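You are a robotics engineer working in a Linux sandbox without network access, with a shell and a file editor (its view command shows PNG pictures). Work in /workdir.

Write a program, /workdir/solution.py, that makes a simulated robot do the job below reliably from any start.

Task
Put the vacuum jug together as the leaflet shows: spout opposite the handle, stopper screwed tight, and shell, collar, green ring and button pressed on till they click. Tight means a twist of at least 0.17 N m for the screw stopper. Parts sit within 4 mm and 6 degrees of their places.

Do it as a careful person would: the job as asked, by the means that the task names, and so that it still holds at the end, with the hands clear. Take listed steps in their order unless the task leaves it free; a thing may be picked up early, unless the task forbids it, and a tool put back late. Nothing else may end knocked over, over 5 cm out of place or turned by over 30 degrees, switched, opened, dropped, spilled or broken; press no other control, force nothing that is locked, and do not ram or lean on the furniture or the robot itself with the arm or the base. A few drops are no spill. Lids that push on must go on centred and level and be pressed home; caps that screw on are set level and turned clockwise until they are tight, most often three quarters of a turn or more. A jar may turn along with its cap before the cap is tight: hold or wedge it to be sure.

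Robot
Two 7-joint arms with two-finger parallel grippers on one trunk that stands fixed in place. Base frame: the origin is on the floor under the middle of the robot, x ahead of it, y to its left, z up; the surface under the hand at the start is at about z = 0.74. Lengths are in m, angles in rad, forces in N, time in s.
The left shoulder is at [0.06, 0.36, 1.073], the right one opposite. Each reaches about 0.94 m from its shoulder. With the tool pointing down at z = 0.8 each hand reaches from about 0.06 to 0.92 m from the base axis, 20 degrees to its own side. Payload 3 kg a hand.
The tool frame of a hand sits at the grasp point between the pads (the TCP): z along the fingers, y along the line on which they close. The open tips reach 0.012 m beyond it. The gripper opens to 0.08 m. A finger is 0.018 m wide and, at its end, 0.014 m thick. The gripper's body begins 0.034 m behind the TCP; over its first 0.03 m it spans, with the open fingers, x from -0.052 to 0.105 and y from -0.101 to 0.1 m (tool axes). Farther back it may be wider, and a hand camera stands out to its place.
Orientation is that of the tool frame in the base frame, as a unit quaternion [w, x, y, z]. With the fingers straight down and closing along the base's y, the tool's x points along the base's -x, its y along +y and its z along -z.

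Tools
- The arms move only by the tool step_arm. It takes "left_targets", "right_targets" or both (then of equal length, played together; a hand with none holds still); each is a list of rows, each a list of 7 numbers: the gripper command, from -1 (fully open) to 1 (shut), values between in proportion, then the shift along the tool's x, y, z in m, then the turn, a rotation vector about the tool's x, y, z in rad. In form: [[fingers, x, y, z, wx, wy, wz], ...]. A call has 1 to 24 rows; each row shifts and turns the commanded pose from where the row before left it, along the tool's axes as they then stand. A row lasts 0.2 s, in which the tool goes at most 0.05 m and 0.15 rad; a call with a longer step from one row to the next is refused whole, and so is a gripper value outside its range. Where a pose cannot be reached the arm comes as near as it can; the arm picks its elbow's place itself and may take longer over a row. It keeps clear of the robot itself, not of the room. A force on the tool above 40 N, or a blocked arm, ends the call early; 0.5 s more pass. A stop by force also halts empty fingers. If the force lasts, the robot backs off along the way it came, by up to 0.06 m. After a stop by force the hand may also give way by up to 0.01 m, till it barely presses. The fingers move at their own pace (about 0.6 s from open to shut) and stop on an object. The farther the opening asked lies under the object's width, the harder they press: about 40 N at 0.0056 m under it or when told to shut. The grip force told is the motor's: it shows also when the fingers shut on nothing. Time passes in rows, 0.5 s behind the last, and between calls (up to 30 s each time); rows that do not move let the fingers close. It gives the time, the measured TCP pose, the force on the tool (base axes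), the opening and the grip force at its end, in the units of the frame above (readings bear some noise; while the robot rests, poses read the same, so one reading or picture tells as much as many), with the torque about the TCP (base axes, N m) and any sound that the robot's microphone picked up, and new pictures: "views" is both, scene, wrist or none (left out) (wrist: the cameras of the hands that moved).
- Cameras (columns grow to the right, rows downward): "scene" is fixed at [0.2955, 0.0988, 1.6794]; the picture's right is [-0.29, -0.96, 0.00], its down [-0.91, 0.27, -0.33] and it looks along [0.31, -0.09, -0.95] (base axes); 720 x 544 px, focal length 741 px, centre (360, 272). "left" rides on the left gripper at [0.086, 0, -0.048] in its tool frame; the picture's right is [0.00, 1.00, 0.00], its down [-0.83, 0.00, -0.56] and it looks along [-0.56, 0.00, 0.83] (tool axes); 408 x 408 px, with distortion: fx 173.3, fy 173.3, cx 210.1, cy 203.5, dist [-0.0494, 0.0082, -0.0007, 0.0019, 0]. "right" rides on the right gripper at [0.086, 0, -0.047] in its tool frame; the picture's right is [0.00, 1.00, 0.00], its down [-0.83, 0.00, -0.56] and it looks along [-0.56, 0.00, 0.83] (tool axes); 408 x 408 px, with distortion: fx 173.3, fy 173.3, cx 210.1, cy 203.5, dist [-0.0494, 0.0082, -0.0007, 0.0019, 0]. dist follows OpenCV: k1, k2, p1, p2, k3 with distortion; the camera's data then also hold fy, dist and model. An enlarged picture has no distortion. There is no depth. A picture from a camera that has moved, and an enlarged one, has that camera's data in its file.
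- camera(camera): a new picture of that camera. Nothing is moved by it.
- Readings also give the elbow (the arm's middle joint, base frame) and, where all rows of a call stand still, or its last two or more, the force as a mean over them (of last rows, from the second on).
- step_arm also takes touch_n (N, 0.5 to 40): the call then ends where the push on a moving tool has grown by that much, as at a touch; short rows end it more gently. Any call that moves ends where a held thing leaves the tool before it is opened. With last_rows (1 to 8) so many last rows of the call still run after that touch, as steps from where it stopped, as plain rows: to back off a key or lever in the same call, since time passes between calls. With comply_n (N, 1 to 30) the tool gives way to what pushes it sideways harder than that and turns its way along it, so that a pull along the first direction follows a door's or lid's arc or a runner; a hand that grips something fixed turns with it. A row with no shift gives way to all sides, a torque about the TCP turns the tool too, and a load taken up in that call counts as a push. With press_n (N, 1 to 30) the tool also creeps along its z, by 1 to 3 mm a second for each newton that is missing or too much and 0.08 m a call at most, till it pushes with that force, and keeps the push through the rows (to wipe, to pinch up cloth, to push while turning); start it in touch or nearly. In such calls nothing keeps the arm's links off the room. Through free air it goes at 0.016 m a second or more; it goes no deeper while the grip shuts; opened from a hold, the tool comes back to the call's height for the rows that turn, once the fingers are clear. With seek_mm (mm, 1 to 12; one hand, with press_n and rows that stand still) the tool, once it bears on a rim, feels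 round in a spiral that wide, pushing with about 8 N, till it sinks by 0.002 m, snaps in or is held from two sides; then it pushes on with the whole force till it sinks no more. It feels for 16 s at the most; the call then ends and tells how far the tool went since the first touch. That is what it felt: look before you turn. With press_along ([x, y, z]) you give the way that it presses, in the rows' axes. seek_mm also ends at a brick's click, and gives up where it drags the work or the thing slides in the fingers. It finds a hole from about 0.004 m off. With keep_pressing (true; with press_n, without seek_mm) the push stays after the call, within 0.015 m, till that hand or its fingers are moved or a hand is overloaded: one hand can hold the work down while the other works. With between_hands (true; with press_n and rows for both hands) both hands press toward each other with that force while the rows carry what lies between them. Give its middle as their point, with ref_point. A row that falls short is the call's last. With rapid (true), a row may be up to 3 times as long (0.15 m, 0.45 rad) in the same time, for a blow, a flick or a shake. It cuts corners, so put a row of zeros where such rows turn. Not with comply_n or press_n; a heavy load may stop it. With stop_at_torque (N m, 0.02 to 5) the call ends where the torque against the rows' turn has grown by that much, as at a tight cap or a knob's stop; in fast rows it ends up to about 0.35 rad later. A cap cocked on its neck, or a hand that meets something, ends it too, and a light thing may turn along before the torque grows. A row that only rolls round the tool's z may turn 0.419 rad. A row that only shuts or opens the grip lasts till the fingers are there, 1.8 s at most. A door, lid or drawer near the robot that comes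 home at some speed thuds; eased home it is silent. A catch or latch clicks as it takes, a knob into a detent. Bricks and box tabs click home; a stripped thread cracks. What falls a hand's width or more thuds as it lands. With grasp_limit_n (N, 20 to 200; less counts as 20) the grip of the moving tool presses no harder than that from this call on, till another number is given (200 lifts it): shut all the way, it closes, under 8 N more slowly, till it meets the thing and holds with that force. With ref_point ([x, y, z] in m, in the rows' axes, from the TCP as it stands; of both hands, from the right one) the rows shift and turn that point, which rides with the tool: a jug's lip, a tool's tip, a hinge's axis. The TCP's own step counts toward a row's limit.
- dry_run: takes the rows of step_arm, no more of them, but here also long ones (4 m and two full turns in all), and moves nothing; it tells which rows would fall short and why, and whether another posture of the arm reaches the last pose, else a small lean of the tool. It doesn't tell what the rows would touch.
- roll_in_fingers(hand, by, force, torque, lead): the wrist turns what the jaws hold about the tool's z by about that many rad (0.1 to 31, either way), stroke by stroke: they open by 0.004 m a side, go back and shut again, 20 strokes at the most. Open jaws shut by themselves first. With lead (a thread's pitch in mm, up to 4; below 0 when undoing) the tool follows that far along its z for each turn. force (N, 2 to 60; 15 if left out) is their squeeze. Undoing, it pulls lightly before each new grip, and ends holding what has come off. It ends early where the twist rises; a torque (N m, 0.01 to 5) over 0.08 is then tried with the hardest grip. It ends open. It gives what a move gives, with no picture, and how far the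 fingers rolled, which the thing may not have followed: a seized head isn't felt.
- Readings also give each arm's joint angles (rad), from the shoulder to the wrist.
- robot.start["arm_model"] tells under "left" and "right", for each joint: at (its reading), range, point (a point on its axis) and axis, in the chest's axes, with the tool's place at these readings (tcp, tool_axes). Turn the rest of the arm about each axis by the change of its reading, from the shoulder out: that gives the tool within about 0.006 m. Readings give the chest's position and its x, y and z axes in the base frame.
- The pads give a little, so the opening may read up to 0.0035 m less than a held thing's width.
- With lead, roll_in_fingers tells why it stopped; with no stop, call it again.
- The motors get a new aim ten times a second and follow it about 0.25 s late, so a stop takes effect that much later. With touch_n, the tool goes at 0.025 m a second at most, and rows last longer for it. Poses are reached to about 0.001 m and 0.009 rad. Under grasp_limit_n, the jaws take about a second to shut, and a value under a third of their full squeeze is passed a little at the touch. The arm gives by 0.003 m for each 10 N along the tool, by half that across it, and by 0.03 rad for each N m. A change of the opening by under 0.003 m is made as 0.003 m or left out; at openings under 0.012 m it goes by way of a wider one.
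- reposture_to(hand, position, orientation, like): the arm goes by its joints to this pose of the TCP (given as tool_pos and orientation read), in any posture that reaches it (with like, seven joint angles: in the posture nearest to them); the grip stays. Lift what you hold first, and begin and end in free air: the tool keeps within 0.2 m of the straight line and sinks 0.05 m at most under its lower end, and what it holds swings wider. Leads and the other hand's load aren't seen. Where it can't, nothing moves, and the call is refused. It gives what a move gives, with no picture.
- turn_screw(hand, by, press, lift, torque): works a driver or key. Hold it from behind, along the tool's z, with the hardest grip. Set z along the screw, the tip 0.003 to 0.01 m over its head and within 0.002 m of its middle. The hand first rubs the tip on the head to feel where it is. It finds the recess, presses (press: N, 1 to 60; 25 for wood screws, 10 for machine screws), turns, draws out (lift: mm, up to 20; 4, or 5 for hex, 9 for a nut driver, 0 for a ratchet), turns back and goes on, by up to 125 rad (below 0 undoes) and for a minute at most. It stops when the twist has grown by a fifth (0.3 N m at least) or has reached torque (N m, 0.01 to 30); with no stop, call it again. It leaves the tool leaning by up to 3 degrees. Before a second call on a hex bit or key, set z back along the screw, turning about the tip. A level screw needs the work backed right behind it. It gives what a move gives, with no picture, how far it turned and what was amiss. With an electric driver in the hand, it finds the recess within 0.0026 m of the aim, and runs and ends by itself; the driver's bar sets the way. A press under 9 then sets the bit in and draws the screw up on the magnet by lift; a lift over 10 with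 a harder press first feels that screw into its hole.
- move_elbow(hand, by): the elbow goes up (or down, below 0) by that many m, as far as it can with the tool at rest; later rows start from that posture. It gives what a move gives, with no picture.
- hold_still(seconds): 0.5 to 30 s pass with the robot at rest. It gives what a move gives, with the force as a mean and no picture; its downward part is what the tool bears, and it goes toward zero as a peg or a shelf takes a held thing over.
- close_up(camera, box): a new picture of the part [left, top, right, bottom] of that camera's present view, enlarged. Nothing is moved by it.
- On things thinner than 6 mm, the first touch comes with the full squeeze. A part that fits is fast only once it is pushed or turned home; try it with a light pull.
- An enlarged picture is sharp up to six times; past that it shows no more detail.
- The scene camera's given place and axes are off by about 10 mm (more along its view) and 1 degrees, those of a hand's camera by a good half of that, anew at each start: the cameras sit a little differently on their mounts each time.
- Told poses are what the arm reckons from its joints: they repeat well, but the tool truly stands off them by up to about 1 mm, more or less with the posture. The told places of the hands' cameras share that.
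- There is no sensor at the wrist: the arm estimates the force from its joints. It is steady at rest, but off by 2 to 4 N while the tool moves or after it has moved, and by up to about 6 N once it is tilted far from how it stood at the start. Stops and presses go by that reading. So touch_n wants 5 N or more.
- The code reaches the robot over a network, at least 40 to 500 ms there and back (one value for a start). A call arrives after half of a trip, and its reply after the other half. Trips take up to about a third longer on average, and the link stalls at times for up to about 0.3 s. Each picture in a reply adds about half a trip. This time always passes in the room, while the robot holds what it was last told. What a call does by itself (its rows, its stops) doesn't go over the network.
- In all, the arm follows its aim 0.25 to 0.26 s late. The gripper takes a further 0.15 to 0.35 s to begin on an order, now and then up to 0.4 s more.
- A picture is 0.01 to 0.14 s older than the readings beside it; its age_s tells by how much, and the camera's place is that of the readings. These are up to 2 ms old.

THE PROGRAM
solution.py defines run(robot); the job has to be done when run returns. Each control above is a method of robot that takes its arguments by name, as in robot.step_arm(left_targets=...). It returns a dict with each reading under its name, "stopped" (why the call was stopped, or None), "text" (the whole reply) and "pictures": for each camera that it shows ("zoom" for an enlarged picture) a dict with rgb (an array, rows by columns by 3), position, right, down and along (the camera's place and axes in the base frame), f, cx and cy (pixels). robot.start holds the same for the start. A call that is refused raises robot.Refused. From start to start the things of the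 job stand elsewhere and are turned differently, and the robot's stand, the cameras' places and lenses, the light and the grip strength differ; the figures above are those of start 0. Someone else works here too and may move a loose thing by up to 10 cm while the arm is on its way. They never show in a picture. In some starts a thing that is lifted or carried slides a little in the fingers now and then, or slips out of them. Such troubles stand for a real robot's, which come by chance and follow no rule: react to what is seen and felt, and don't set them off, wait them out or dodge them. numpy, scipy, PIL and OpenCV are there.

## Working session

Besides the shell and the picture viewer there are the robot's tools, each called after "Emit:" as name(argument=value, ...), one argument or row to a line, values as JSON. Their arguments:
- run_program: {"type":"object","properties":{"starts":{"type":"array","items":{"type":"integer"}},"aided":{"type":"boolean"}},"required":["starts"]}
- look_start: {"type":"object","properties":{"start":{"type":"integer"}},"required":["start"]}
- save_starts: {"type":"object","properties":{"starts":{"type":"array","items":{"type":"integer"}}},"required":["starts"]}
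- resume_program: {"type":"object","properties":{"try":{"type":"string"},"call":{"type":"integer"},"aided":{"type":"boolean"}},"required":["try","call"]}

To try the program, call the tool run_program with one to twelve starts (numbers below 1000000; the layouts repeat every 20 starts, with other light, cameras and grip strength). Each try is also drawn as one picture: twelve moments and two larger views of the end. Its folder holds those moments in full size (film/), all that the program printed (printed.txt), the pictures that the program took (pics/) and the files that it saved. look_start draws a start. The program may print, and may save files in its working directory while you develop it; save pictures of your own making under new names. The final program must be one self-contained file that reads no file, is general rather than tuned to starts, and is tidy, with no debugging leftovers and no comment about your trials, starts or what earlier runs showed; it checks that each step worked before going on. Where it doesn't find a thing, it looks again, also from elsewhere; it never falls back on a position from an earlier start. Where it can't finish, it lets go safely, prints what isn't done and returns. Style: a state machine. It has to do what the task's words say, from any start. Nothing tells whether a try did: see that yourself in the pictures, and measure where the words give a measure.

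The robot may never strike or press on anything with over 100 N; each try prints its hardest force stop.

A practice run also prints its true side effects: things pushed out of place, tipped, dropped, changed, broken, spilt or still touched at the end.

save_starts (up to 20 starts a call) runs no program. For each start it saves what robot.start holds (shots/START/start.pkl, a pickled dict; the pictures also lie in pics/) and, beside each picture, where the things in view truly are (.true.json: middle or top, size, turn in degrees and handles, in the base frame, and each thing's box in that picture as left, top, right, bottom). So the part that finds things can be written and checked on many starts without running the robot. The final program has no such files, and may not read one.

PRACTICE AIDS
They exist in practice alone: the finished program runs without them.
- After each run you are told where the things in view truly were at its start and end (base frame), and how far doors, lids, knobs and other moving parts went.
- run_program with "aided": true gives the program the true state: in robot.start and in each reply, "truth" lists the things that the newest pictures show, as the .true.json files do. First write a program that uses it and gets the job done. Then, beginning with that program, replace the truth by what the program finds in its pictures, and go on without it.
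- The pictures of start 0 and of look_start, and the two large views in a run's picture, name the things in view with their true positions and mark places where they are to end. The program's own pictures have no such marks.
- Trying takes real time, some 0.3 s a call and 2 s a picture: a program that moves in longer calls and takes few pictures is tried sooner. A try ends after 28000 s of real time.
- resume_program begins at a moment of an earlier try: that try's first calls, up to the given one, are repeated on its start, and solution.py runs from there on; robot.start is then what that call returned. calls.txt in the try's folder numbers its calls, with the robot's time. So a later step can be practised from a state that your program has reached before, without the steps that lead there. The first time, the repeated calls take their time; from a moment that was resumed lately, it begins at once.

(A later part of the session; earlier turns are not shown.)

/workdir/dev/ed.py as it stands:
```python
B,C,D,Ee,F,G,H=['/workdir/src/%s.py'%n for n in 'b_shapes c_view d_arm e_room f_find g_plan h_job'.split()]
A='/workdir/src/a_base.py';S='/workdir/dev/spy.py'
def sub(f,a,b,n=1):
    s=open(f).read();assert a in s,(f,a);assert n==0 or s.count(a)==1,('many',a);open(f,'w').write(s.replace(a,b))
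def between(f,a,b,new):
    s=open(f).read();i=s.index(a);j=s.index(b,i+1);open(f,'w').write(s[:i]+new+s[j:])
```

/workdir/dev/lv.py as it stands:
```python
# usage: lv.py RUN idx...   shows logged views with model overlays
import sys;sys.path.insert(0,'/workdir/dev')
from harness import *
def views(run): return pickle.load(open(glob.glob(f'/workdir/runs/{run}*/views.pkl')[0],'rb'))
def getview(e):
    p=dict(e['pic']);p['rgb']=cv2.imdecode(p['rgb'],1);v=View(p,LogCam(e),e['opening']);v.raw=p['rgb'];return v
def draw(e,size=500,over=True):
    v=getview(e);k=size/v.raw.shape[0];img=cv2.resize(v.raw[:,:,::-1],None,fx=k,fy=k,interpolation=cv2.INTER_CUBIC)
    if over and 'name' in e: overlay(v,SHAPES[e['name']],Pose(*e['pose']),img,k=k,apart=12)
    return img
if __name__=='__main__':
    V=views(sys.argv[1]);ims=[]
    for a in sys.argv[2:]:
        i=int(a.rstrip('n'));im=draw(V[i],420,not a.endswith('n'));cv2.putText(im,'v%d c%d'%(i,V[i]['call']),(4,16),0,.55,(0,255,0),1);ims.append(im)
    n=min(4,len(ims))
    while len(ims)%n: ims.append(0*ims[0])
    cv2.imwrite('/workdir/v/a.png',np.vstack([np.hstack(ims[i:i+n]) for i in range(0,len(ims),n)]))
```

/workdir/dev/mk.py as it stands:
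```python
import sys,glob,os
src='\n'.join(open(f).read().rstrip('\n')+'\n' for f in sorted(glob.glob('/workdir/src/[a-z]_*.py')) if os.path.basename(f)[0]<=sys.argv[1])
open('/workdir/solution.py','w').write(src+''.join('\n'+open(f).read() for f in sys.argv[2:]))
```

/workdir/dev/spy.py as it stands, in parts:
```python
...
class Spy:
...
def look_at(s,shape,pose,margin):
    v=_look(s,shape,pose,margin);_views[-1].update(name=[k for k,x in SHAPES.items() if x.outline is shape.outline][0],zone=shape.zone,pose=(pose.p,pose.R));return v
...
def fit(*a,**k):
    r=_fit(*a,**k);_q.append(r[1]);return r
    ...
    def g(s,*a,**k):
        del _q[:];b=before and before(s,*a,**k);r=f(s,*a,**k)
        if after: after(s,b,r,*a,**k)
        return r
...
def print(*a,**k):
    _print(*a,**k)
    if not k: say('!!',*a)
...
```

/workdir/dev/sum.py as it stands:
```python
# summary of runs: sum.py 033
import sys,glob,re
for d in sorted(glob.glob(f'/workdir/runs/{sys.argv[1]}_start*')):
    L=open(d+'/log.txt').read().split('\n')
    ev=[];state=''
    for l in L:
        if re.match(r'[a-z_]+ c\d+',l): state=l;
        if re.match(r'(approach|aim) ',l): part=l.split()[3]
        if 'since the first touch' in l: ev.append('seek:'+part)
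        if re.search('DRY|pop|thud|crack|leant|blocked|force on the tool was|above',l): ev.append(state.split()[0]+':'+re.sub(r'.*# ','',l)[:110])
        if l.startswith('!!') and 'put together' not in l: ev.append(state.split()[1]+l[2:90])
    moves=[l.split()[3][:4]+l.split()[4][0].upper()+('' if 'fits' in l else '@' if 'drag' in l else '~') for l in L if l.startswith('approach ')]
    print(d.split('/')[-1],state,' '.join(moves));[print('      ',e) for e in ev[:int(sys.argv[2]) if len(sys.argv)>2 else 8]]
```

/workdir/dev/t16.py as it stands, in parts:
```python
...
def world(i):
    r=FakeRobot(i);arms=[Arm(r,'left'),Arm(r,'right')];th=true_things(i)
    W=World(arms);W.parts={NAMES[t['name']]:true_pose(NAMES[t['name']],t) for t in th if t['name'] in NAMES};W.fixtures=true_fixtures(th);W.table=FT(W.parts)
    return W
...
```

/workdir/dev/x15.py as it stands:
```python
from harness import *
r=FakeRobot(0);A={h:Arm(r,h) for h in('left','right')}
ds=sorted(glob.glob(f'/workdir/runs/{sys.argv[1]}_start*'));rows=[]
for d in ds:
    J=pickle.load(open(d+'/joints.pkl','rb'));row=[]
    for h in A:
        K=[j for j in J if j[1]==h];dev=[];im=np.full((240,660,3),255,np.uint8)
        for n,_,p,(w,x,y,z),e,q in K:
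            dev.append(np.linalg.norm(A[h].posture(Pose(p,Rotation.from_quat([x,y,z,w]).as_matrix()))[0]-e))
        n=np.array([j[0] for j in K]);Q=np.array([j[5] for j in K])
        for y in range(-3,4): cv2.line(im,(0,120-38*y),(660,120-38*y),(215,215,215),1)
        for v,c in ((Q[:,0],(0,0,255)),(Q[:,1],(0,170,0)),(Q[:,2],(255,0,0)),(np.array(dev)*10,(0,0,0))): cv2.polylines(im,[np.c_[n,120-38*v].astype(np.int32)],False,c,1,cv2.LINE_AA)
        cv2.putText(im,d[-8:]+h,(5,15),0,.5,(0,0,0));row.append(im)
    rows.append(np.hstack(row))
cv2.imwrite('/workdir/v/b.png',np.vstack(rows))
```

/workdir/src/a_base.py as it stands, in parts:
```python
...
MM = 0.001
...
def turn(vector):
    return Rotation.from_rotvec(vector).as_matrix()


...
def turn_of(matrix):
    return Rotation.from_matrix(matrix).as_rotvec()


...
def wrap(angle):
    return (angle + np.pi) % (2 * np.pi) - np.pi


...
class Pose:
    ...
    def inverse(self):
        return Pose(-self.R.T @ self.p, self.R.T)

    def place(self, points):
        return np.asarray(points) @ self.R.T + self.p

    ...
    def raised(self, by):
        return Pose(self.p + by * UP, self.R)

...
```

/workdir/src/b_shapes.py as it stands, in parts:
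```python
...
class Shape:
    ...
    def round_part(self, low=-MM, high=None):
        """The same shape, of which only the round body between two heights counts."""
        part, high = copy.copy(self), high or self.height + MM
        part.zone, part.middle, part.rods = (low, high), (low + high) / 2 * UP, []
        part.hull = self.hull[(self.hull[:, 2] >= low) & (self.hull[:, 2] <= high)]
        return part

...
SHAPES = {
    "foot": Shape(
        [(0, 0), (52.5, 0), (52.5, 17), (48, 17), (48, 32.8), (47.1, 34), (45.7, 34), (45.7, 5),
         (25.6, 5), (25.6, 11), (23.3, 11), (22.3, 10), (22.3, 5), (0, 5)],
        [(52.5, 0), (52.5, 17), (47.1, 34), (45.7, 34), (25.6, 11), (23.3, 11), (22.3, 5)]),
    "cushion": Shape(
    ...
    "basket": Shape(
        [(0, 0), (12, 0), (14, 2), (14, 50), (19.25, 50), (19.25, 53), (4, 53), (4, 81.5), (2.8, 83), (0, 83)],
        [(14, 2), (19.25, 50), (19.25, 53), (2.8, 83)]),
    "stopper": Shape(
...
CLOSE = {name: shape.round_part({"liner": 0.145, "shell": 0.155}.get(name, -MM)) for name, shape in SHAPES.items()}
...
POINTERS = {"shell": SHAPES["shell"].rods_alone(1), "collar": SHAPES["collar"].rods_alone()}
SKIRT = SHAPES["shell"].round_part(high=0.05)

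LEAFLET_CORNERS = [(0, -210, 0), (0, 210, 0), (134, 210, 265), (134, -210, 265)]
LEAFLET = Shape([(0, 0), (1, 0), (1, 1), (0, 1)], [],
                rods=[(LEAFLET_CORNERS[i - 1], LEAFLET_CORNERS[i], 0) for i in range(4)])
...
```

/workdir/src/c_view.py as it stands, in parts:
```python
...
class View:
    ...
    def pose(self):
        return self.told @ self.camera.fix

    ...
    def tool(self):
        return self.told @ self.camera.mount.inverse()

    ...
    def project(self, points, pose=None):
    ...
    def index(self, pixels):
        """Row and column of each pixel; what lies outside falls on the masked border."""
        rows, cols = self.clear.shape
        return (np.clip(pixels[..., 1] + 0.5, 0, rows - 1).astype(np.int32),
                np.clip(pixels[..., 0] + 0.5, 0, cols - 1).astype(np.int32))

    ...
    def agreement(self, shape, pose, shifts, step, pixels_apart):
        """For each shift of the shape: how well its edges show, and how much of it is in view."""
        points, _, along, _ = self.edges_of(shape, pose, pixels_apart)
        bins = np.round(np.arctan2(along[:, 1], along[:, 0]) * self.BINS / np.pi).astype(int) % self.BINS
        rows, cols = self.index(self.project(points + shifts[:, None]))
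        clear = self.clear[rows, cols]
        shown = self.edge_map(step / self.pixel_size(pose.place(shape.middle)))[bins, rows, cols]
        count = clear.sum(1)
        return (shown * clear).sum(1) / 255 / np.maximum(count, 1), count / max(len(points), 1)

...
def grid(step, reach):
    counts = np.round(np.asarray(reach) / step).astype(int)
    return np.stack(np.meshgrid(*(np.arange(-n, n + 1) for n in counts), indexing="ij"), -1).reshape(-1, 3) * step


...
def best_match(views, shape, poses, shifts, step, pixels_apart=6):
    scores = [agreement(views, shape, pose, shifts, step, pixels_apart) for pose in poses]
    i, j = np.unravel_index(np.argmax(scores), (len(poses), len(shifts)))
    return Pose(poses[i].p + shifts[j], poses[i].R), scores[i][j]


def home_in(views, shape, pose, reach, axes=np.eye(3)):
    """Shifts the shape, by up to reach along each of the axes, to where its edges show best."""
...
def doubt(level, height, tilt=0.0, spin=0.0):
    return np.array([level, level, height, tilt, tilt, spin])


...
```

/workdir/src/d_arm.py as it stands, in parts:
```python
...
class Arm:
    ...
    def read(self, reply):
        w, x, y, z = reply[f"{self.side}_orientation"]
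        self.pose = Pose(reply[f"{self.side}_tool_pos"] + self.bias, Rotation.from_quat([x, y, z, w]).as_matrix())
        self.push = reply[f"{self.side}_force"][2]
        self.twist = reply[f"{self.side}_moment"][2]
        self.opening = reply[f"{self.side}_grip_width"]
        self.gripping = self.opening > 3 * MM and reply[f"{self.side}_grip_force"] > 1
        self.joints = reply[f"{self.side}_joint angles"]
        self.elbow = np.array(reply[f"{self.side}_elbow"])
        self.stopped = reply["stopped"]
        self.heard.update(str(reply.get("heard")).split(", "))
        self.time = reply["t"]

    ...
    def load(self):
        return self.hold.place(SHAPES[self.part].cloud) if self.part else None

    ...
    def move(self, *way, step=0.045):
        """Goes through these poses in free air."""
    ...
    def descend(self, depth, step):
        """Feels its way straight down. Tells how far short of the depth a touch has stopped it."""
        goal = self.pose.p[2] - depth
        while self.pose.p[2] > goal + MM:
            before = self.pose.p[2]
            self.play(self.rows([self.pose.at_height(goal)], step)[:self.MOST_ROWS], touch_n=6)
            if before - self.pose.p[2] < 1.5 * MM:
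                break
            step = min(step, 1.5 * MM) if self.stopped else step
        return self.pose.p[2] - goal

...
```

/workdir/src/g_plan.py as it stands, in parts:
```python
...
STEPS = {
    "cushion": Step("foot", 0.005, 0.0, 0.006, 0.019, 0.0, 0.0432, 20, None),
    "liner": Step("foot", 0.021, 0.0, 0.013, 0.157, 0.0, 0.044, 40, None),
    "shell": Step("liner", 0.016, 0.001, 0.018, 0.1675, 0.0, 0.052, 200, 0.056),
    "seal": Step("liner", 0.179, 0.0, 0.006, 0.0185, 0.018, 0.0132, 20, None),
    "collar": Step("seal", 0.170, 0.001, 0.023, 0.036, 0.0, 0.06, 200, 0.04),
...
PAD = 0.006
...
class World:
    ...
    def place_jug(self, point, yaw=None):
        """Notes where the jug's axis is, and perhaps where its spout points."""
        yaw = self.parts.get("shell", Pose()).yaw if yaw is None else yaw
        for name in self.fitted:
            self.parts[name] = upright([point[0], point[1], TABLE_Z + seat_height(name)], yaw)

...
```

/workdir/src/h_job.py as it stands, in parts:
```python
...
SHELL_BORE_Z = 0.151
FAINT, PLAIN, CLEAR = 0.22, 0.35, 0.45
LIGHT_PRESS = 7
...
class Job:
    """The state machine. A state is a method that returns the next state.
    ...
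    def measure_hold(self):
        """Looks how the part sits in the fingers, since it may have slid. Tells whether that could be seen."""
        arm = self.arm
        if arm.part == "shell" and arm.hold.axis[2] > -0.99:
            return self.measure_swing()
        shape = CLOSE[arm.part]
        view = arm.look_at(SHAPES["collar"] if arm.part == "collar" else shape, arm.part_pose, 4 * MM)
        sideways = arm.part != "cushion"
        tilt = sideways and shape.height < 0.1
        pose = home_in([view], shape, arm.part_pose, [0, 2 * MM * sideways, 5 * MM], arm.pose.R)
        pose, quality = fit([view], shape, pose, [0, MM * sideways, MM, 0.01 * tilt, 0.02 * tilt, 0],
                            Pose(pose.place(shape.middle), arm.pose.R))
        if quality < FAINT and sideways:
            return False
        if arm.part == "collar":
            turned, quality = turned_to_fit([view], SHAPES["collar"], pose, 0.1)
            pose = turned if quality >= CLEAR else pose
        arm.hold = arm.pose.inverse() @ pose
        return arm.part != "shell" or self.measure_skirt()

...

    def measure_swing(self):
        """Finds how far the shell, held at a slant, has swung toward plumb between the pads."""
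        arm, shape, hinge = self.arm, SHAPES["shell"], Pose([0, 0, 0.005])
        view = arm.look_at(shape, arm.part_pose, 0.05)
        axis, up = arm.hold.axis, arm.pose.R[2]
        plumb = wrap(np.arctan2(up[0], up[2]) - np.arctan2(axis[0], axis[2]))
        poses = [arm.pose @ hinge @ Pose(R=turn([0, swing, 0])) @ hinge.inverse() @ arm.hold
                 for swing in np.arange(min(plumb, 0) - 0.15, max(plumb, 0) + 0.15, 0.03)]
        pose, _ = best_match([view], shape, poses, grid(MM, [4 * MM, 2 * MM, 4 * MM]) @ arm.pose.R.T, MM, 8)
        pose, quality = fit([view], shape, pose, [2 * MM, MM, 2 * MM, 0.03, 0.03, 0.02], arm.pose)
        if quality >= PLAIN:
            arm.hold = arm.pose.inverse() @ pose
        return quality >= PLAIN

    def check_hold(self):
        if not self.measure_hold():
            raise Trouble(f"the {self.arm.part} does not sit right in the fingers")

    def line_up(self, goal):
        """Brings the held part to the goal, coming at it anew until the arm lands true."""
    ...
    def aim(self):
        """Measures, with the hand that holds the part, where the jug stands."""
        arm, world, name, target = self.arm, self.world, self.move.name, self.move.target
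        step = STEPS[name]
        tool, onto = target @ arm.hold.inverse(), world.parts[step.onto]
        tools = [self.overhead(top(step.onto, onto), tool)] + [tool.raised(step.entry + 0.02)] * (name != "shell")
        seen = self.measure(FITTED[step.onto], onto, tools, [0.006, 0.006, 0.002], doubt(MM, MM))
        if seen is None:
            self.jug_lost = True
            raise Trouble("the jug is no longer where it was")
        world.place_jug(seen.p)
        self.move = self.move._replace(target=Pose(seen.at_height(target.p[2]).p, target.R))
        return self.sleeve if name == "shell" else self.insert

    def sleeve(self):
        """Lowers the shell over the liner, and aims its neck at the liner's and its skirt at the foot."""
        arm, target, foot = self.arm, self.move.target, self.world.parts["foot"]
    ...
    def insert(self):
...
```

```bash
cd /workdir/dev; cat > /tmp/e.py <<'E'
import sys;sys.path.insert(0,'/workdir/dev')
from ed import *
sub(B,"[(0, 0), (12, 0), (14, 2), (14, 50), (19.25, 50)","[(0, 0), (11.5, 0), (14, 3), (14, 50), (19.25, 50)")
sub(B,"[(14, 2), (19.25, 50), (19.25, 53), (2.8, 83)]","[(14, 3), (19.25, 50), (19.25, 53), (2.8, 83)]")
sub(B,'''SKIRT = SHAPES["shell"].round_part(high=0.05)
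''','''SKIRT = SHAPES["shell"].round_part(high=0.05)
SEAL_BORE = SHAPES["seal"].round_part()
SEAL_BORE.rims = np.array([(14.5, 14), (14.5, 0)]) * MM
''')
sub(C,'''        rows, cols = self.index(self.project(points + shifts[:, None]))
''','''        pixels = [self.project(points + some[:, None]) for some in np.array_split(shifts, len(shifts) // 500 + 1)]
        rows, cols = self.index(np.concatenate(pixels))
''')
sub(D,'''        self.stopped = reply["stopped"]
''','''        self.stopped = reply["stopped"]
        self.leaning = "leant" in reply.get("text", "") or "blocked" in str(self.stopped)
''')
sub(D,"if before - self.pose.p[2] < 1.5 * MM:","if self.leaning or before - self.pose.p[2] < 1.5 * MM:")
sub(H,'''        world.place_jug(seen.p)
        self.move = self.move._replace(target=Pose(seen.at_height''','''        world.place_jug(seen.p)
        if name == "basket":
            views, seal = self.views[:1], seen.raised(STEPS["seal"].seat - STEPS["collar"].seat)
            bore, quality = fit(views, SEAL_BORE, home_in(views, SEAL_BORE, seal, [2 * MM, 2 * MM, 0]), doubt(MM, 0))
            seen = Pose(0.7 * bore.p + 0.3 * seen.p) if quality >= CLEAR else seen
        self.move = self.move._replace(target=Pose(seen.at_height''')
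E
python3 /tmp/e.py; cd ..; python3 dev/mk.py h dev/spy.py; cd dev; cat harness.py | head -40; cat > x18.py <<'E'
from lv import *
import time
def two(e):
    v=getview(e);g=Pose(*e['pose']);sh=CLOSE[e['name']];R=v.tool.R
    s,q=fit([v],sh,home_in([v],sh,g,[0,2*MM,5*MM],R),[0,MM,MM,.01,.02,0],Pose(g.place(sh.middle),R))
    t=time.time()
    best=[]
    for sw in (-.12,-.06,0,.06,.12):
        h=v.tool@Pose(R=turn([0,sw,0]))@v.tool.inverse()@g
        p=home_in([v],sh,h,[3*MM,1*MM,6*MM],R)
        best.append(fit([v],sh,p,[MM,MM,MM,.01,.03,0],Pose(p.place(sh.middle),R)))
    s2,q2=max(best,key=lambda m:m[1])
    print(e['name'],'%.2f %.2f'%(q,q2),(((s2.p-s.p)@R)*1e3).round(1),(turn_of(R.T@s2.R@s.R.T@R)*1e3).round(0),'%.1fs'%(time.time()-t))
V=views('048_start108')
for i in (121,124,127,128,131,132,133,139): two(V[i])
E
python3 x18.py
```

```text
import sys,glob,pickle,json,os,time,re
import numpy as np,cv2
np.set_printoptions(suppress=True,precision=3,linewidth=170)
def source(upto='z'):
    return '\n'.join(open(f).read().rstrip('\n')+'\n' for f in sorted(glob.glob('/workdir/src/[a-z]_*.py')) if os.path.basename(f)[0]<=upto)
exec(compile(source(),'solution.py','exec'))
from sheet import sheet
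NAMES={'jug foot':'foot','liner cushion':'cushion','mirrored flask liner':'liner','neck seal':'seal','tea leaf basket':'basket','steel jug shell':'shell','spout collar':'collar','screw stopper':'stopper','marker ring':'ring','pouring button':'button'}
LONG={v:k for k,v in NAMES.items()}
class Cam:
    def __init__(s,m=np.zeros(6),hand='left'):
        s.fix=Pose(m[:3],turn(m[3:6]))
        s.mount=Pose([0.0856,0,-0.0483] if hand=='left' else [0.0853,0,-0.0463],np.array([[0,-0.8272,-0.5619],[1,0,0],[0,-0.5619,0.8272]]))
def true_pose(name,t):
    a=np.radians(t['yaw']);c=np.array(t['centre'])
    if name=='shell' and t['tilt']>45:
        ax=heading(a-np.pi/2);h=-heading(a)*np.cos(0.49)-UP*np.sin(0.49);mid=c-0.0245*h;mid[2]=0.7925
        return Pose(mid-0.084*ax,np.column_stack([-h,np.cross(ax,-h),ax]))
    c=c+heading(a)*{'shell':0.0245,'collar':-0.01}.get(name,0);c[2]=t['foot_top_z'][0]
    return upright(c,a)
def overlay(view,shape,pose,img=None,col=(0,255,255),k=2,apart=5):
    if img is None: img=cv2.resize(view.raw[:,:,::-1],None,fx=k,fy=k,interpolation=cv2.INTER_CUBIC)
    _,px,_,_=view.edges_of(shape,pose,apart)
    for u,c in zip(px,view.clear[view.index(px)]):
        q=np.round((u+0.5)*k-0.5).astype(int)
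        if 0<=q[0]<img.shape[1] and 0<=q[1]<img.shape[0]: img[q[1]:q[1]+2,q[0]:q[0]+2]=col if c else (255,0,255)
    return img
def box_cloud(pose,size,sp=0.012):
    ax=[np.linspace(-s/2,s/2,int(s/sp)+2) for s in size];g=np.stack(np.meshgrid(*ax,indexing='ij'),-1).reshape(-1,3)
    return pose.place(g[(np.abs(g)>np.array(size)/2-1e-6).any(1)&(g[:,2]>-size[2]/2+1e-6)])
def true_fixtures(things):
    out=[]
    for t in things:
        if t['name']=='jug leaflet':
            a=np.radians(t['yaw']);w=heading(a);b=heading(a+np.pi/2);c=np.array(t['centre']);c[2]=0.74;f=c-0.097*b
            out.append(np.array([f+u*w+v*(0.134*b+0.265*UP) for u in np.linspace(-.21,.21,36) for v in np.linspace(0,1,25)]))
        elif 'board' in t['name']:
            c=np.array(t['centre']);c[2]=0.825
            out.append(box_cloud(upright(c),(0.09,0.32,0.17),0.015))
    return np.vstack(out) if out else np.zeros((0,3))
basket 0.81 0.82 [-0.2  0.   0.3] [0. 3. 0.] 0.2s
basket 0.92 0.92 [ 0. -0. -0.] [-0. -0. -0.] 0.2s
basket 0.39 0.92 [ 8.5  0.6 -1.2] [-11. 115.   0.] 0.2s
basket 0.41 0.92 [ 8.1  0.6 -1.4] [-11. 109.  -1.] 0.2s
basket 0.39 0.93 [ 7.8  0.6 -1. ] [-12. 107.  -0.] 0.2s
basket 0.43 0.92 [ 7.6  0.6 -1.1] [-11. 103.  -0.] 0.2s
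basket 0.35 0.87 [ 6.   0.4 -2.4] [ -9. 101.  -0.] 0.2s
basket 0.91 0.92 [ 0.2 -0.  -0.3] [-0. -2. -0.] 0.2s
```

```bash
cd /workdir/dev; cat > x18.py <<'E'
from lv import *
import collections
R_=collections.defaultdict(list)
def two(e,tag):
    v=getview(e);g=Pose(*e['pose']);sh=CLOSE[e['name']];R=v.tool.R
    s,q=fit([v],sh,home_in([v],sh,g,[0,2*MM,5*MM],R),[0,MM,MM,.01,.02,0],Pose(g.place(sh.middle),R))
    if q>.7: R_[e['name']].append((q,q));return
    best=[]
    for sw in (-.12,-.06,0,.06,.12):
        h=v.tool@Pose(R=turn([0,sw,0]))@v.tool.inverse()@g
        p=home_in([v],sh,h,[3*MM,1*MM,6*MM],R)
        best.append(fit([v],sh,p,[MM,MM,MM,.01,.03,0],Pose(p.place(sh.middle),R)))
    s2,q2=max(best,key=lambda m:m[1]);R_[e['name']].append((q,q2))
    if q2>q+.12: print(tag,e['name'],'%.2f %.2f'%(q,q2),(((s2.p-s.p)@R)*1e3).round(1),(turn_of(R.T@s2.R@s.R.T@R)*1e3).round(0))
for d in sorted(glob.glob('/workdir/runs/04[568]_start*')):
    try: V=pickle.load(open(d+'/views.pkl','rb'))
    except: continue
    for i,e in enumerate(V):
        if e['held'] and e.get('name')==e['held'][0] and e['name'] not in('shell','liner','cushion','collar'): two(e,d[-8:]+' v%d'%i)
for k,x in R_.items(): print(k,len(x),np.percentile(x,[0,10,50],axis=0).T.round(2).tolist())
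E
timeout 550 python3 x18.py
```

```text
_start83 v79 seal 0.61 0.79 [-0.7 -0.1  0.4] [-1. -4.  0.]
_start92 v91 seal 0.67 0.84 [-1.   0.5  0.6] [-8. -2. -1.]
_start92 v95 seal 0.66 0.80 [-0.8  0.1  0.4] [-1. -5. -0.]
_start92 v96 seal 0.59 0.79 [-1.1  0.2  0.5] [-1. -6. -0.]
_start92 v97 seal 0.64 0.79 [-0.9  0.1  0.5] [-0. -5. -0.]
_start92 v159 button 0.42 0.55 [ 1.9 -0.  -1.7] [  3. -22.   0.]
_start92 v160 button 0.42 0.58 [ 1.6  0.1 -1.5] [ -1. -19.  -0.]
_start93 v95 seal 0.67 0.89 [-1.4 -0.2  0.8] [ 1. -5.  0.]
_start93 v98 seal 0.60 0.88 [-1.2 -0.2  0.7] [-0. -8. -0.]
_start96 v168 button 0.48 0.60 [ 0.  -0.   1.2] [-1. 47.  0.]
_start80 v32 button 0.38 0.57 [ 1.1 -0.  -0.9] [  2. -15.   0.]
_start80 v33 button 0.40 0.63 [ 1.5  0.1 -1.2] [ -1. -14.  -0.]
_start80 v94 seal 0.69 0.85 [-0.8 -0.2  0.5] [ 3. -2. -0.]
_start80 v156 button 0.39 0.64 [ 2.2 -0.  -1.8] [  3. -17.   0.]
_start80 v157 button 0.50 0.62 [ 1.7 -0.1 -1.5] [  5. -18.   0.]
_start80 v158 button 0.47 0.62 [ 0.4 -0.   0.4] [-2. 26.  0.]
_start84 v28 seal 0.51 0.86 [-1.7  0.2  0.9] [ -1. -14.  -0.]
_start84 v29 seal 0.49 0.89 [-1.7  0.2  0.9] [ -0. -15.   0.]
_start84 v94 seal 0.69 0.84 [-0.6 -0.1  0.3] [-0. -2.  0.]
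_start84 v95 seal 0.62 0.85 [-0.7 -0.1  0.4] [-1. -4.  0.]
_start84 v150 button 0.45 0.66 [ 0.6 -0.1  0.1] [ 3. 16.  0.]
_start84 v151 button 0.37 0.57 [ 2.8  0.4 -2.4] [-10. -16.  -0.]
_start84 v153 button 0.45 0.63 [ 2.   0.1 -2. ] [ -2. -24.  -0.]
_start85 v65 seal 0.63 0.86 [-1.5 -0.9  1.2] [14. -5. -0.]
_start85 v68 seal 0.62 0.87 [-1.2 -0.2  0.6] [ 1. -9. -0.]
_start85 v69 seal 0.57 0.85 [-1.3 -0.2  0.7] [  1. -11.  -0.]
_start85 v70 seal 0.49 0.88 [-1.5 -0.2  0.8] [  2. -16.   0.]
_start85 v129 button 0.45 0.66 [-0.6 -0.1  2. ] [ 4. 50.  0.]
_start85 v131 button 0.47 0.64 [-0.7 -0.2  1.9] [ 4. 48.  0.]
_start87 v133 button 0.38 0.65 [ 2.2  0.3 -2. ] [ -6. -19.   0.]
_start87 v135 button 0.45 0.68 [ 2.   0.3 -1.8] [ -6. -21.   0.]
_start88 v88 seal 0.61 0.84 [-1.4  0.2  0.8] [ -2. -11.   0.]
_start88 v91 seal 0.60 0.78 [-1.3  0.2  0.8] [ -0. -10.  -0.]
_start88 v92 seal 0.58 0.79 [-1.2  0.1  0.7] [ 0. -9. -0.]
_start88 v93 seal 0.50 0.78 [-1.6  0.2  0.9] [ -0. -16.   0.]
_start91 v85 seal 0.62 0.87 [-1.6  1.   1.4] [-13.  -7.  -0.]
_start91 v88 seal 0.59 0.84 [-1.4  0.4  0.9] [-4. -9.  0.]
_start91 v89 seal 0.58 0.84 [-1.4  0.4  0.9] [-6. -7.  0.]
_start94 v33 button 0.42 0.64 [-0.3 -0.   1.2] [ 1. 32. -0.]
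_start95 v110 stopper 0.70 0.82 [ 0.6  0.  -0.2] [-0.  2.  0.]
_start95 v113 stopper 0.56 0.75 [ 1.1  0.  -0.4] [ 1. -1. -0.]
_start95 v114 stopper 0.61 0.74 [ 0.8  0.  -0.3] [1. 0. 0.]
_start95 v115 stopper 0.59 0.76 [ 0.9  0.  -0.3] [ 1. -1.  0.]
_start97 v140 button 0.50 0.64 [-0.3 -0.2  1.4] [ 7. 41.  0.]
_start97 v142 button 0.31 0.56 [-0.8 -0.1  3.2] [ 2. 95.  1.]
_start99 v100 stopper 0.67 0.79 [ 0.8  0.  -0.3] [-1.  2. -0.]
_start99 v123 button 0.41 0.65 [ 1.   0.  -0.1] [ 0. 20.  0.]
start108 v98 seal 0.58 0.87 [-1.6  0.4  0.8] [  0. -12.  -0.]
start108 v101 seal 0.68 0.84 [-1.   0.4  0.6] [-6. -2. -0.]
start108 v102 seal 0.64 0.85 [-1.5  0.8  1. ] [-13.  -5.  -0.]
start108 v103 seal 0.60 0.86 [-1.2  0.4  0.7] [-5. -5.  0.]
start108 v127 basket 0.39 0.92 [ 8.5  0.6 -1.2] [-11. 115.   0.]
start108 v128 basket 0.41 0.92 [ 8.1  0.6 -1.4] [-11. 109.  -1.]
start108 v131 basket 0.39 0.93 [ 7.8  0.6 -1. ] [-12. 107.  -0.]
start108 v132 basket 0.43 0.92 [ 7.6  0.6 -1.1] [-11. 103.  -0.]
start108 v133 basket 0.35 0.87 [ 6.   0.4 -2.4] [ -9. 101.  -0.]
start108 v189 button 0.48 0.61 [-0.  -0.1  0.6] [ 7. 29.  0.]
start108 v190 button 0.45 0.58 [ 2.2 -0.4 -1.9] [  7. -12.  -0.]
_start86 v72 seal 0.57 0.79 [-1.6  1.   1.4] [-15.  -9.  -0.]
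_start86 v75 seal 0.58 0.78 [-1.   0.3  0.7] [-2. -9. -0.]
_start86 v76 seal 0.56 0.77 [-1.1  0.3  0.7] [ -2. -10.  -0.]
_start86 v77 seal 0.54 0.79 [-1.5  0.6  0.9] [  2. -17.  -0.]
_start86 v78 seal 0.55 0.79 [-1.3  0.5  0.8] [  1. -14.   0.]
_start86 v146 button 0.49 0.65 [-0.5 -0.1  1.5] [ 3. 42.  0.]
_start86 v147 button 0.51 0.65 [ 1.4  0.1 -1.2] [ -2. -10.  -0.]
_start98 v33 button 0.44 0.69 [ 2.   0.1 -2.2] [ -3. -42.  -0.]
_start98 v90 seal 0.64 0.89 [-1.2 -0.8  1.2] [15. -3. -0.]
_start98 v93 seal 0.56 0.90 [-1.4 -0.3  0.9] [  2. -16.  -0.]
_start98 v94 seal 0.62 0.88 [-1.6 -0.9  1.3] [13. -8.  0.]
_start98 v126 stopper 0.58 0.77 [ 0.9 -0.1 -0.4] [ 0. -1. -0.]
_start98 v143 ring 0.68 0.82 [ 0.9 -0.  -0.5] [-1. -1. -0.]
_start98 v144 ring 0.67 0.81 [ 0.9 -0.  -0.5] [-1. -1.  0.]
_start98 v155 button 0.56 0.71 [ 0.2 -0.1  0.5] [ 3. 22.  0.]
_start98 v158 button 0.56 0.72 [0.6 0.1 0.1] [-2. 21. -0.]
_start98 v159 button 0.59 0.71 [0.1 0.  0.5] [-2. 18. -0.]
seal 72 [[0.49, 0.56, 0.69], [0.71, 0.74, 0.82]]
basket 79 [[0.35, 0.78, 0.87], [0.76, 0.81, 0.88]]
stopper 61 [[0.56, 0.67, 0.73], [0.69, 0.7, 0.75]]
ring 61 [[0.67, 0.75, 0.8], [0.72, 0.77, 0.81]]
button 78 [[0.31, 0.42, 0.56], [0.51, 0.56, 0.63]]
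```

```bash
cd /workdir/dev; cat > /tmp/e.py <<'E'
import sys;sys.path.insert(0,'/workdir/dev')
from ed import *
sub(H,'''        if quality < FAINT and sideways:
''','''        if quality < CLEAR and tilt:
            pose, quality = max((pose, quality), self.swung(view, shape, 0.0), key=lambda match: match[1] > 0.75)
        if quality < FAINT and sideways:
''')
between(H,"    def measure_swing(self):","    def check_hold(self):",'''    def measure_swing(self):
        """Finds how far the shell, held at a slant, has swung toward plumb between the pads."""
        arm, shape = self.arm, SHAPES["shell"]
        axis, up = arm.hold.axis, arm.pose.R[2]
        plumb = wrap(np.arctan2(up[0], up[2]) - np.arctan2(axis[0], axis[2]))
        pose, quality = self.swung(arm.look_at(shape, arm.part_pose, 0.05), shape, plumb)
        if quality >= PLAIN:
            arm.hold = arm.pose.inverse() @ pose
        return quality >= PLAIN

    def swung(self, view, shape, likely):
        """Fits the held part to the view, supposing that it has slid and swung between the pads."""
        arm, hinge = self.arm, Pose([0, 0, PAD])
        poses = [arm.pose @ hinge @ Pose(R=turn([0, swing, 0])) @ hinge.inverse() @ arm.hold
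                 for swing in np.arange(min(likely, 0) - 0.15, max(likely, 0) + 0.16, 0.03)]
        pose, _ = best_match([view], shape, poses, grid(MM, [4 * MM, 2 * MM, 5 * MM]) @ arm.pose.R.T, MM, 8)
        return fit([view], shape, pose, [2 * MM, MM, 2 * MM, 0.03, 0.03, 0.02], arm.pose)

''')
E
python3 /tmp/e.py; cat > x18.py <<'E'
from lv import *
import types
def two(e):
    v=getview(e);g=Pose(*e['pose']);sh=CLOSE[e['name']];R=v.tool.R
    s,q=fit([v],sh,home_in([v],sh,g,[0,2*MM,5*MM],R),[0,MM,MM,.01,.02,0],Pose(g.place(sh.middle),R))
    j=types.SimpleNamespace(arm=types.SimpleNamespace(pose=v.tool,hold=v.tool.inverse()@g));t=time.time()
    s2,q2=Job.swung(j,v,sh,0.)
    print(e['name'],'%.2f %.2f'%(q,q2),(((s2.p-s.p)@R)*1e3).round(1),(turn_of(R.T@s2.R@s.R.T@R)*1e3).round(0),'%.1fs'%(time.time()-t))
V=views('048_start108')
for i in (121,124,127,128,131,132,133,139,189,190): two(V[i])
E
python3 x18.py;  cd ..; python3 dev/mk.py h dev/spy.py
```

```text
basket 0.81 0.82 [-0.2  0.   0.3] [0. 2. 0.] 0.2s
basket 0.92 0.92 [ 0. -0. -0.] [ 0. -0.  0.] 0.2s
basket 0.39 0.92 [ 8.5  0.6 -1.2] [-11. 115.   0.] 0.2s
basket 0.41 0.92 [ 8.1  0.6 -1.3] [-11. 109.   0.] 0.2s
basket 0.39 0.93 [ 7.8  0.6 -1. ] [-12. 107.   0.] 0.2s
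basket 0.43 0.92 [ 7.7  0.6 -1.1] [-11. 103.   0.] 0.2s
basket 0.35 0.87 [ 6.   0.4 -2.3] [ -9. 102.  -0.] 0.2s
basket 0.91 0.92 [ 0.2 -0.  -0.3] [-0. -2.  0.] 0.2s
button 0.48 0.50 [ 0.8 -0.2 -0.8] [ 8. -2. -0.] 0.1s
button 0.45 0.51 [ 1.5 -0.4 -1.3] [12. -6.  0.] 0.1s
```

```bash
cd /workdir; cat > /tmp/e.py <<'E'
import sys;sys.path.insert(0,'/workdir/dev')
from ed import *
sub(H,'''            pose, quality = max((pose, quality), self.swung(view, shape, 0.0), key=lambda match: match[1] > 0.75)
''','''            other = self.swung(view, shape, 0.0)
            pose, quality = other if other[1] >= CERTAIN else (pose, quality)
''')
sub(H,"FAINT, PLAIN, CLEAR = 0.22, 0.35, 0.45","FAINT, PLAIN, CLEAR, CERTAIN = 0.22, 0.35, 0.45, 0.75")
E
python3 /tmp/e.py; python3 dev/mk.py h dev/spy.py
```

```text
(no output)
```

Emit:
run_program(
  starts=[128,106,101,102,109,110],
)

```text
start 128: the program ran to its end; ended at 923 s after 518 calls; force stops 0; side effects: none; picture: runs/050_start128/film.png
truly, at the start (base frame, m): jug foot middle [0.579, 0.048, 0.757], turned 173.0 degrees; liner cushion middle [0.498, -0.193, 0.748], turned 66.0 degrees; mirrored flask liner middle [0.654, 0.284, 0.822], turned 95.0 degrees; neck seal middle [0.531, -0.069, 0.747], turned 39.0 degrees; tea leaf basket middle [0.376, -0.241, 0.781], turned -76.0 degrees; steel jug shell middle [0.387, 0.301, 0.781], turned -81.0 degrees; spout collar middle [0.395, -0.062, 0.763], turned -29.0 degrees; screw stopper middle [0.569, 0.183, 0.762], turned -82.0 degrees; marker ring middle [0.649, -0.131, 0.745], turned -4.0 degrees; pouring button middle [0.309, -0.067, 0.751], turned 24.0 degrees; oval serving board middle [0.618, -0.46, 0.832], turned -90.0 degrees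; oval serving board middle [0.676, -0.46, 0.832], turned -90.0 degrees; jug leaflet middle [0.842, -0.066, 0.873], turned -85.0 degrees; oval serving board middle [0.734, -0.46, 0.832], turned -90.0 degrees; oval serving board middle [0.792, -0.46, 0.832], turned -90.0 degrees; board holder middle [0.704, -0.46, 0.777], turned -90.0 degrees
truly, at the end (base frame, m): jug foot middle [0.578, 0.049, 0.757], turned 131.0 degrees; liner cushion middle [0.578, 0.049, 0.753], turned 25.0 degrees; mirrored flask liner middle [0.578, 0.049, 0.843], turned 34.0 degrees; neck seal middle [0.578, 0.049, 0.926], turned -2.0 degrees; tea leaf basket middle [0.579, 0.049, 0.924], turned -97.0 degrees; steel jug shell middle [0.563, 0.068, 0.84], turned -51.0 degrees; spout collar middle [0.584, 0.041, 0.934], turned -51.0 degrees; screw stopper middle [0.578, 0.049, 0.96], turned -103.0 degrees; marker ring middle [0.578, 0.049, 0.98], turned 16.0 degrees; pouring button middle [0.578, 0.049, 0.985], turned 3.0 degrees; oval serving board middle [0.618, -0.46, 0.832], turned -90.0 degrees
The jug is put together.
calls 518 MB 317

start 106: the program ran to its end; ended at 820 s after 520 calls; force stops 0; side effects: none; picture: runs/050_start106/film.png
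truly, at the start (base frame, m): jug foot middle [0.61, 0.05, 0.757], turned -64.0 degrees; liner cushion middle [0.751, -0.043, 0.748], turned -40.0 degrees; mirrored flask liner middle [0.652, 0.24, 0.822], turned 75.0 degrees; neck seal middle [0.429, 0.039, 0.747], turned -102.0 degrees; tea leaf basket middle [0.598, -0.243, 0.781], turned -118.0 degrees; steel jug shell middle [0.486, 0.23, 0.781], turned 161.0 degrees; spout collar middle [0.422, -0.082, 0.763], turned -68.0 degrees; screw stopper middle [0.516, -0.223, 0.762], turned -95.0 degrees; marker ring middle [0.716, -0.126, 0.745], turned 154.0 degrees; pouring button middle [0.626, -0.182, 0.751], turned -119.0 degrees; oval serving board middle [0.718, -0.46, 0.832], turned -90.0 degrees; oval serving board middle [0.776, -0.46, 0.832], turned -90.0 degrees; oval serving board middle [0.834, -0.46, 0.832], turned -90.0 degrees; board holder middle [0.804, -0.46, 0.777], turned -90.0 degrees; oval serving board middle [0.892, -0.46, 0.832], turned -90.0 degrees; jug leaflet middle [0.909, -0.035, 0.873], turned -91.0 degrees
truly, at the end (base frame, m): jug foot middle [0.61, 0.05, 0.757], turned -83.0 degrees; mirrored flask liner middle [0.61, 0.05, 0.843], turned 36.0 degrees; neck seal middle [0.609, 0.05, 0.926], turned -75.0 degrees; tea leaf basket middle [0.61, 0.05, 0.924], turned -99.0 degrees; steel jug shell middle [0.616, 0.074, 0.84], turned -103.0 degrees; spout collar middle [0.608, 0.041, 0.934], turned -105.0 degrees; screw stopper middle [0.61, 0.05, 0.96], turned -94.0 degrees; marker ring middle [0.61, 0.05, 0.98], turned 174.0 degrees; pouring button middle [0.61, 0.05, 0.984], turned -98.0 degrees
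pick: the fingers have missed the seal
The jug is put together.
calls 520 MB 314

start 101: the program ran to its end; ended at 866 s after 544 calls; force stops 0; side effects: none; picture: runs/050_start101/film.png
truly, at the start (base frame, m): jug foot middle [0.324, -0.055, 0.757], turned 61.0 degrees; liner cushion middle [0.53, 0.083, 0.748], turned 151.0 degrees; mirrored flask liner middle [0.599, 0.24, 0.822], turned -15.0 degrees; neck seal middle [0.575, -0.079, 0.747], turned 168.0 degrees; tea leaf basket middle [0.416, -0.197, 0.781], turned 159.0 degrees; steel jug shell middle [0.371, 0.163, 0.781], turned 72.0 degrees; spout collar middle [0.472, -0.087, 0.763], turned -145.0 degrees; screw stopper middle [0.304, -0.266, 0.762], turned 76.0 degrees; marker ring middle [0.452, 0.013, 0.745], turned 79.0 degrees; pouring button middle [0.569, -0.283, 0.751], turned 155.0 degrees; oval serving board middle [0.568, -0.51, 0.832], turned -90.0 degrees; oval serving board middle [0.626, -0.51, 0.832], turned -90.0 degrees; oval serving board middle [0.684, -0.51, 0.832], turned -90.0 degrees; oval serving board middle [0.742, -0.51, 0.832], turned -90.0 degrees; board holder middle [0.654, -0.51, 0.777], turned -90.0 degrees; jug leaflet middle [0.794, -0.012, 0.873], turned -89.0 degrees
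truly, at the end (base frame, m): jug foot middle [0.324, -0.055, 0.757], turned 22.0 degrees; liner cushion middle [0.324, -0.054, 0.753], turned -128.0 degrees; mirrored flask liner middle [0.324, -0.056, 0.843], turned -94.0 degrees; neck seal middle [0.324, -0.056, 0.926], turned 149.0 degrees; tea leaf basket middle [0.324, -0.055, 0.924], turned 100.0 degrees; steel jug shell middle [0.325, -0.03, 0.84], turned -93.0 degrees; spout collar middle [0.324, -0.065, 0.934], turned -93.0 degrees; screw stopper middle [0.324, -0.055, 0.96], turned 36.0 degrees; marker ring middle [0.324, -0.055, 0.98], turned -163.0 degrees; pouring button middle [0.324, -0.055, 0.985], turned -45.0 degrees; oval serving board middle [0.568, -0.51, 0.832], turned -90.0 degrees; oval serving board middle [0.626, -0.51, 0.832], turned -90.0 degrees; oval serving board middle [0.684, -0.51, 0.832], turned -90.0 degrees
The jug is put together.
calls 544 MB 317

start 102: the program ran to its end; ended at 897 s after 577 calls; force stops 0; side effects: none; picture: runs/050_start102/film.png
truly, at the start (base frame, m): jug foot middle [0.514, 0.069, 0.757], turned -94.0 degrees; liner cushion middle [0.59, 0.192, 0.748], turned -89.0 degrees; mirrored flask liner middle [0.639, 0.284, 0.822], turned 173.0 degrees; neck seal middle [0.649, 0.009, 0.747], turned 31.0 degrees; tea leaf basket middle [0.63, -0.142, 0.781], turned -138.0 degrees; steel jug shell middle [0.335, 0.266, 0.781], turned -28.0 degrees; spout collar middle [0.516, -0.076, 0.763], turned 125.0 degrees; screw stopper middle [0.378, 0.038, 0.762], turned -166.0 degrees; marker ring middle [0.426, -0.2, 0.745], turned 109.0 degrees; pouring button middle [0.602, -0.064, 0.751], turned -112.0 degrees; jug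 leaflet middle [0.826, -0.054, 0.873], turned -96.0 degrees; oval serving board middle [0.618, -0.46, 0.832], turned -90.0 degrees; oval serving board middle [0.676, -0.46, 0.832], turned -90.0 degrees; oval serving board middle [0.734, -0.46, 0.832], turned -90.0 degrees; oval serving board middle [0.792, -0.46, 0.832], turned -90.0 degrees; board holder middle [0.704, -0.46, 0.777], turned -90.0 degrees
truly, at the end (base frame, m): jug foot middle [0.513, 0.07, 0.757], turned -116.0 degrees; mirrored flask liner middle [0.513, 0.069, 0.843], turned 132.0 degrees; neck seal middle [0.513, 0.07, 0.926], turned -53.0 degrees; tea leaf basket middle [0.513, 0.07, 0.924], turned -137.0 degrees; steel jug shell middle [0.531, 0.087, 0.84], turned -137.0 degrees; spout collar middle [0.506, 0.063, 0.934], turned -136.0 degrees; screw stopper middle [0.513, 0.07, 0.96], turned 131.0 degrees; marker ring middle [0.513, 0.07, 0.98], turned 129.0 degrees; pouring button middle [0.513, 0.07, 0.984], turned -52.0 degrees; oval serving board middle [0.618, -0.46, 0.832], turned -90.0 degrees
pick: the shell has left the fingers
The jug is put together.
calls 577 MB 321

start 109: the program ran to its end; ended at 779 s after 491 calls; force stops 0; side effects: none; picture: runs/050_start109/film.png
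truly, at the start (base frame, m): jug foot middle [0.518, 0.146, 0.757], turned -81.0 degrees; liner cushion middle [0.669, -0.085, 0.748], turned -76.0 degrees; mirrored flask liner middle [0.649, 0.263, 0.822], turned -174.0 degrees; neck seal middle [0.455, -0.115, 0.747], turned 0.0 degrees; tea leaf basket middle [0.564, 0.042, 0.781], turned 38.0 degrees; steel jug shell middle [0.5, 0.321, 0.781], turned 175.0 degrees; spout collar middle [0.474, -0.232, 0.763], turned 158.0 degrees; screw stopper middle [0.492, 0.016, 0.762], turned -95.0 degrees; marker ring middle [0.401, 0.104, 0.745], turned -117.0 degrees; pouring button middle [0.381, -0.1, 0.751], turned 138.0 degrees; oval serving board middle [0.668, -0.41, 0.832], turned -90.0 degrees; oval serving board middle [0.726, -0.41, 0.832], turned -90.0 degrees; oval serving board middle [0.784, -0.41, 0.832], turned -90.0 degrees; board holder middle [0.754, -0.41, 0.777], turned -90.0 degrees; oval serving board middle [0.842, -0.41, 0.832], turned -90.0 degrees; jug leaflet middle [0.883, 0.066, 0.873], turned -85.0 degrees
truly, at the end (base frame, m): jug foot middle [0.517, 0.145, 0.757], turned -102.0 degrees; liner cushion middle [0.518, 0.145, 0.753], turned 82.0 degrees; mirrored flask liner middle [0.517, 0.145, 0.843], turned 145.0 degrees; neck seal middle [0.517, 0.144, 0.926], turned 98.0 degrees; tea leaf basket middle [0.518, 0.144, 0.924], turned -23.0 degrees; steel jug shell middle [0.53, 0.166, 0.84], turned -121.0 degrees; spout collar middle [0.512, 0.137, 0.934], turned -122.0 degrees; screw stopper middle [0.517, 0.145, 0.96], turned -117.0 degrees; marker ring middle [0.517, 0.145, 0.98], turned -178.0 degrees; pouring button middle [0.517, 0.145, 0.984], turned 138.0 degrees
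The jug is put together.
calls 491 MB 315

start 110: the program ran to its end; ended at 813 s after 553 calls; force stops 0; side effects: none; picture: runs/050_start110/film.png
truly, at the start (base frame, m): jug foot middle [0.549, -0.088, 0.757], turned -81.0 degrees; liner cushion middle [0.391, -0.013, 0.748], turned -112.0 degrees; mirrored flask liner middle [0.564, 0.14, 0.822], turned 92.0 degrees; neck seal middle [0.338, -0.243, 0.747], turned -18.0 degrees; tea leaf basket middle [0.481, 0.029, 0.781], turned 68.0 degrees; steel jug shell middle [0.391, 0.151, 0.781], turned 76.0 degrees; spout collar middle [0.347, -0.1, 0.763], turned -174.0 degrees; screw stopper middle [0.428, -0.239, 0.762], turned -164.0 degrees; marker ring middle [0.664, 0.007, 0.745], turned 0.0 degrees; pouring button middle [0.608, -0.254, 0.751], turned 162.0 degrees; oval serving board middle [0.618, -0.56, 0.832], turned -90.0 degrees; oval serving board middle [0.676, -0.56, 0.832], turned -90.0 degrees; oval serving board middle [0.734, -0.56, 0.832], turned -90.0 degrees; oval serving board middle [0.792, -0.56, 0.832], turned -90.0 degrees; jug leaflet middle [0.869, -0.024, 0.873], turned -76.0 degrees; board holder middle [0.704, -0.56, 0.777], turned -90.0 degrees
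truly, at the end (base frame, m): jug foot middle [0.551, -0.087, 0.757], turned -102.0 degrees; steel jug shell middle [0.575, -0.083, 0.84], turned -170.0 degrees; spout collar middle [0.541, -0.089, 0.934], turned -169.0 degrees; screw stopper middle [0.551, -0.087, 0.96], turned 174.0 degrees; marker ring middle [0.551, -0.087, 0.98], turned -168.0 degrees; pouring button middle [0.551, -0.087, 0.985], turned -178.0 degrees; oval serving board middle [0.618, -0.56, 0.832], turned -90.0 degrees; oval serving board middle [0.676, -0.56, 0.832], turned -90.0 degrees
approach: the ring is no longer where it was
The jug is put together.
calls 553 MB 317
```

```bash
cd /workdir; python3 dev/sum.py 050; grep -h "UNWIND\|leant" runs/050_*/log.txt | cut -c1-200; cd dev; python3 x15.py 050
```

```text
050_start101 finish c542 t860 collR~ ringR~ cushL lineL shelL~ shelL sealR collR baskR stopL ringR buttR
050_start102 finish c576 t891 sealL~ buttL~ cushL lineL shelL~ shelL~ shelL sealL collR baskR stopL ringR buttR
       c173 pick: the shell has left the fingers
050_start106 finish c519 t814 cushR lineL shelL~ shelL sealL sealR collR baskR stopR ringR buttR
       c195 pick: the fingers have missed the seal
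050_start109 finish c490 t773 cushL lineL shelL~ shelL sealR collR baskR stopR ringL buttR
050_start110 finish c552 t809 collR~ ringR~ cushR lineL shelL~ shelL sealL collR baskL stopR ringR ringR buttR
       c447 approach: the ring is no longer where it was
050_start128 finish c516 t916 shelL@ cushR lineL shelL~ shelL sealR collR baskR stopL ringR buttR
   UNWIND left [ 0.3  -0.02  1.23] [ 0.97 -0.34  0.03  2.03  0.01  1.46 -0.  ]
   UNWIND right [ 0.5  -0.26  1.23] [ 0.22 -0.38  0.    2.07  0.01  1.4  -0.18]
   UNWIND right [ 0.44 -0.6   1.23] [-0.53 -0.35 -0.02  2.03 -0.    1.46 -0.05]
   UNWIND left [0.44 0.6  1.23] [-0.53 -0.35 -0.01  2.03 -0.01  1.46 -0.04]
   UNWIND left [0.44 0.6  1.23] [-0.53 -0.34 -0.02  2.02 -0.    1.46 -0.04]
   UNWIND right [ 0.41 -0.08  1.23] [ 0.67 -0.34  0.    2.03  0.    1.46 -2.91]
```

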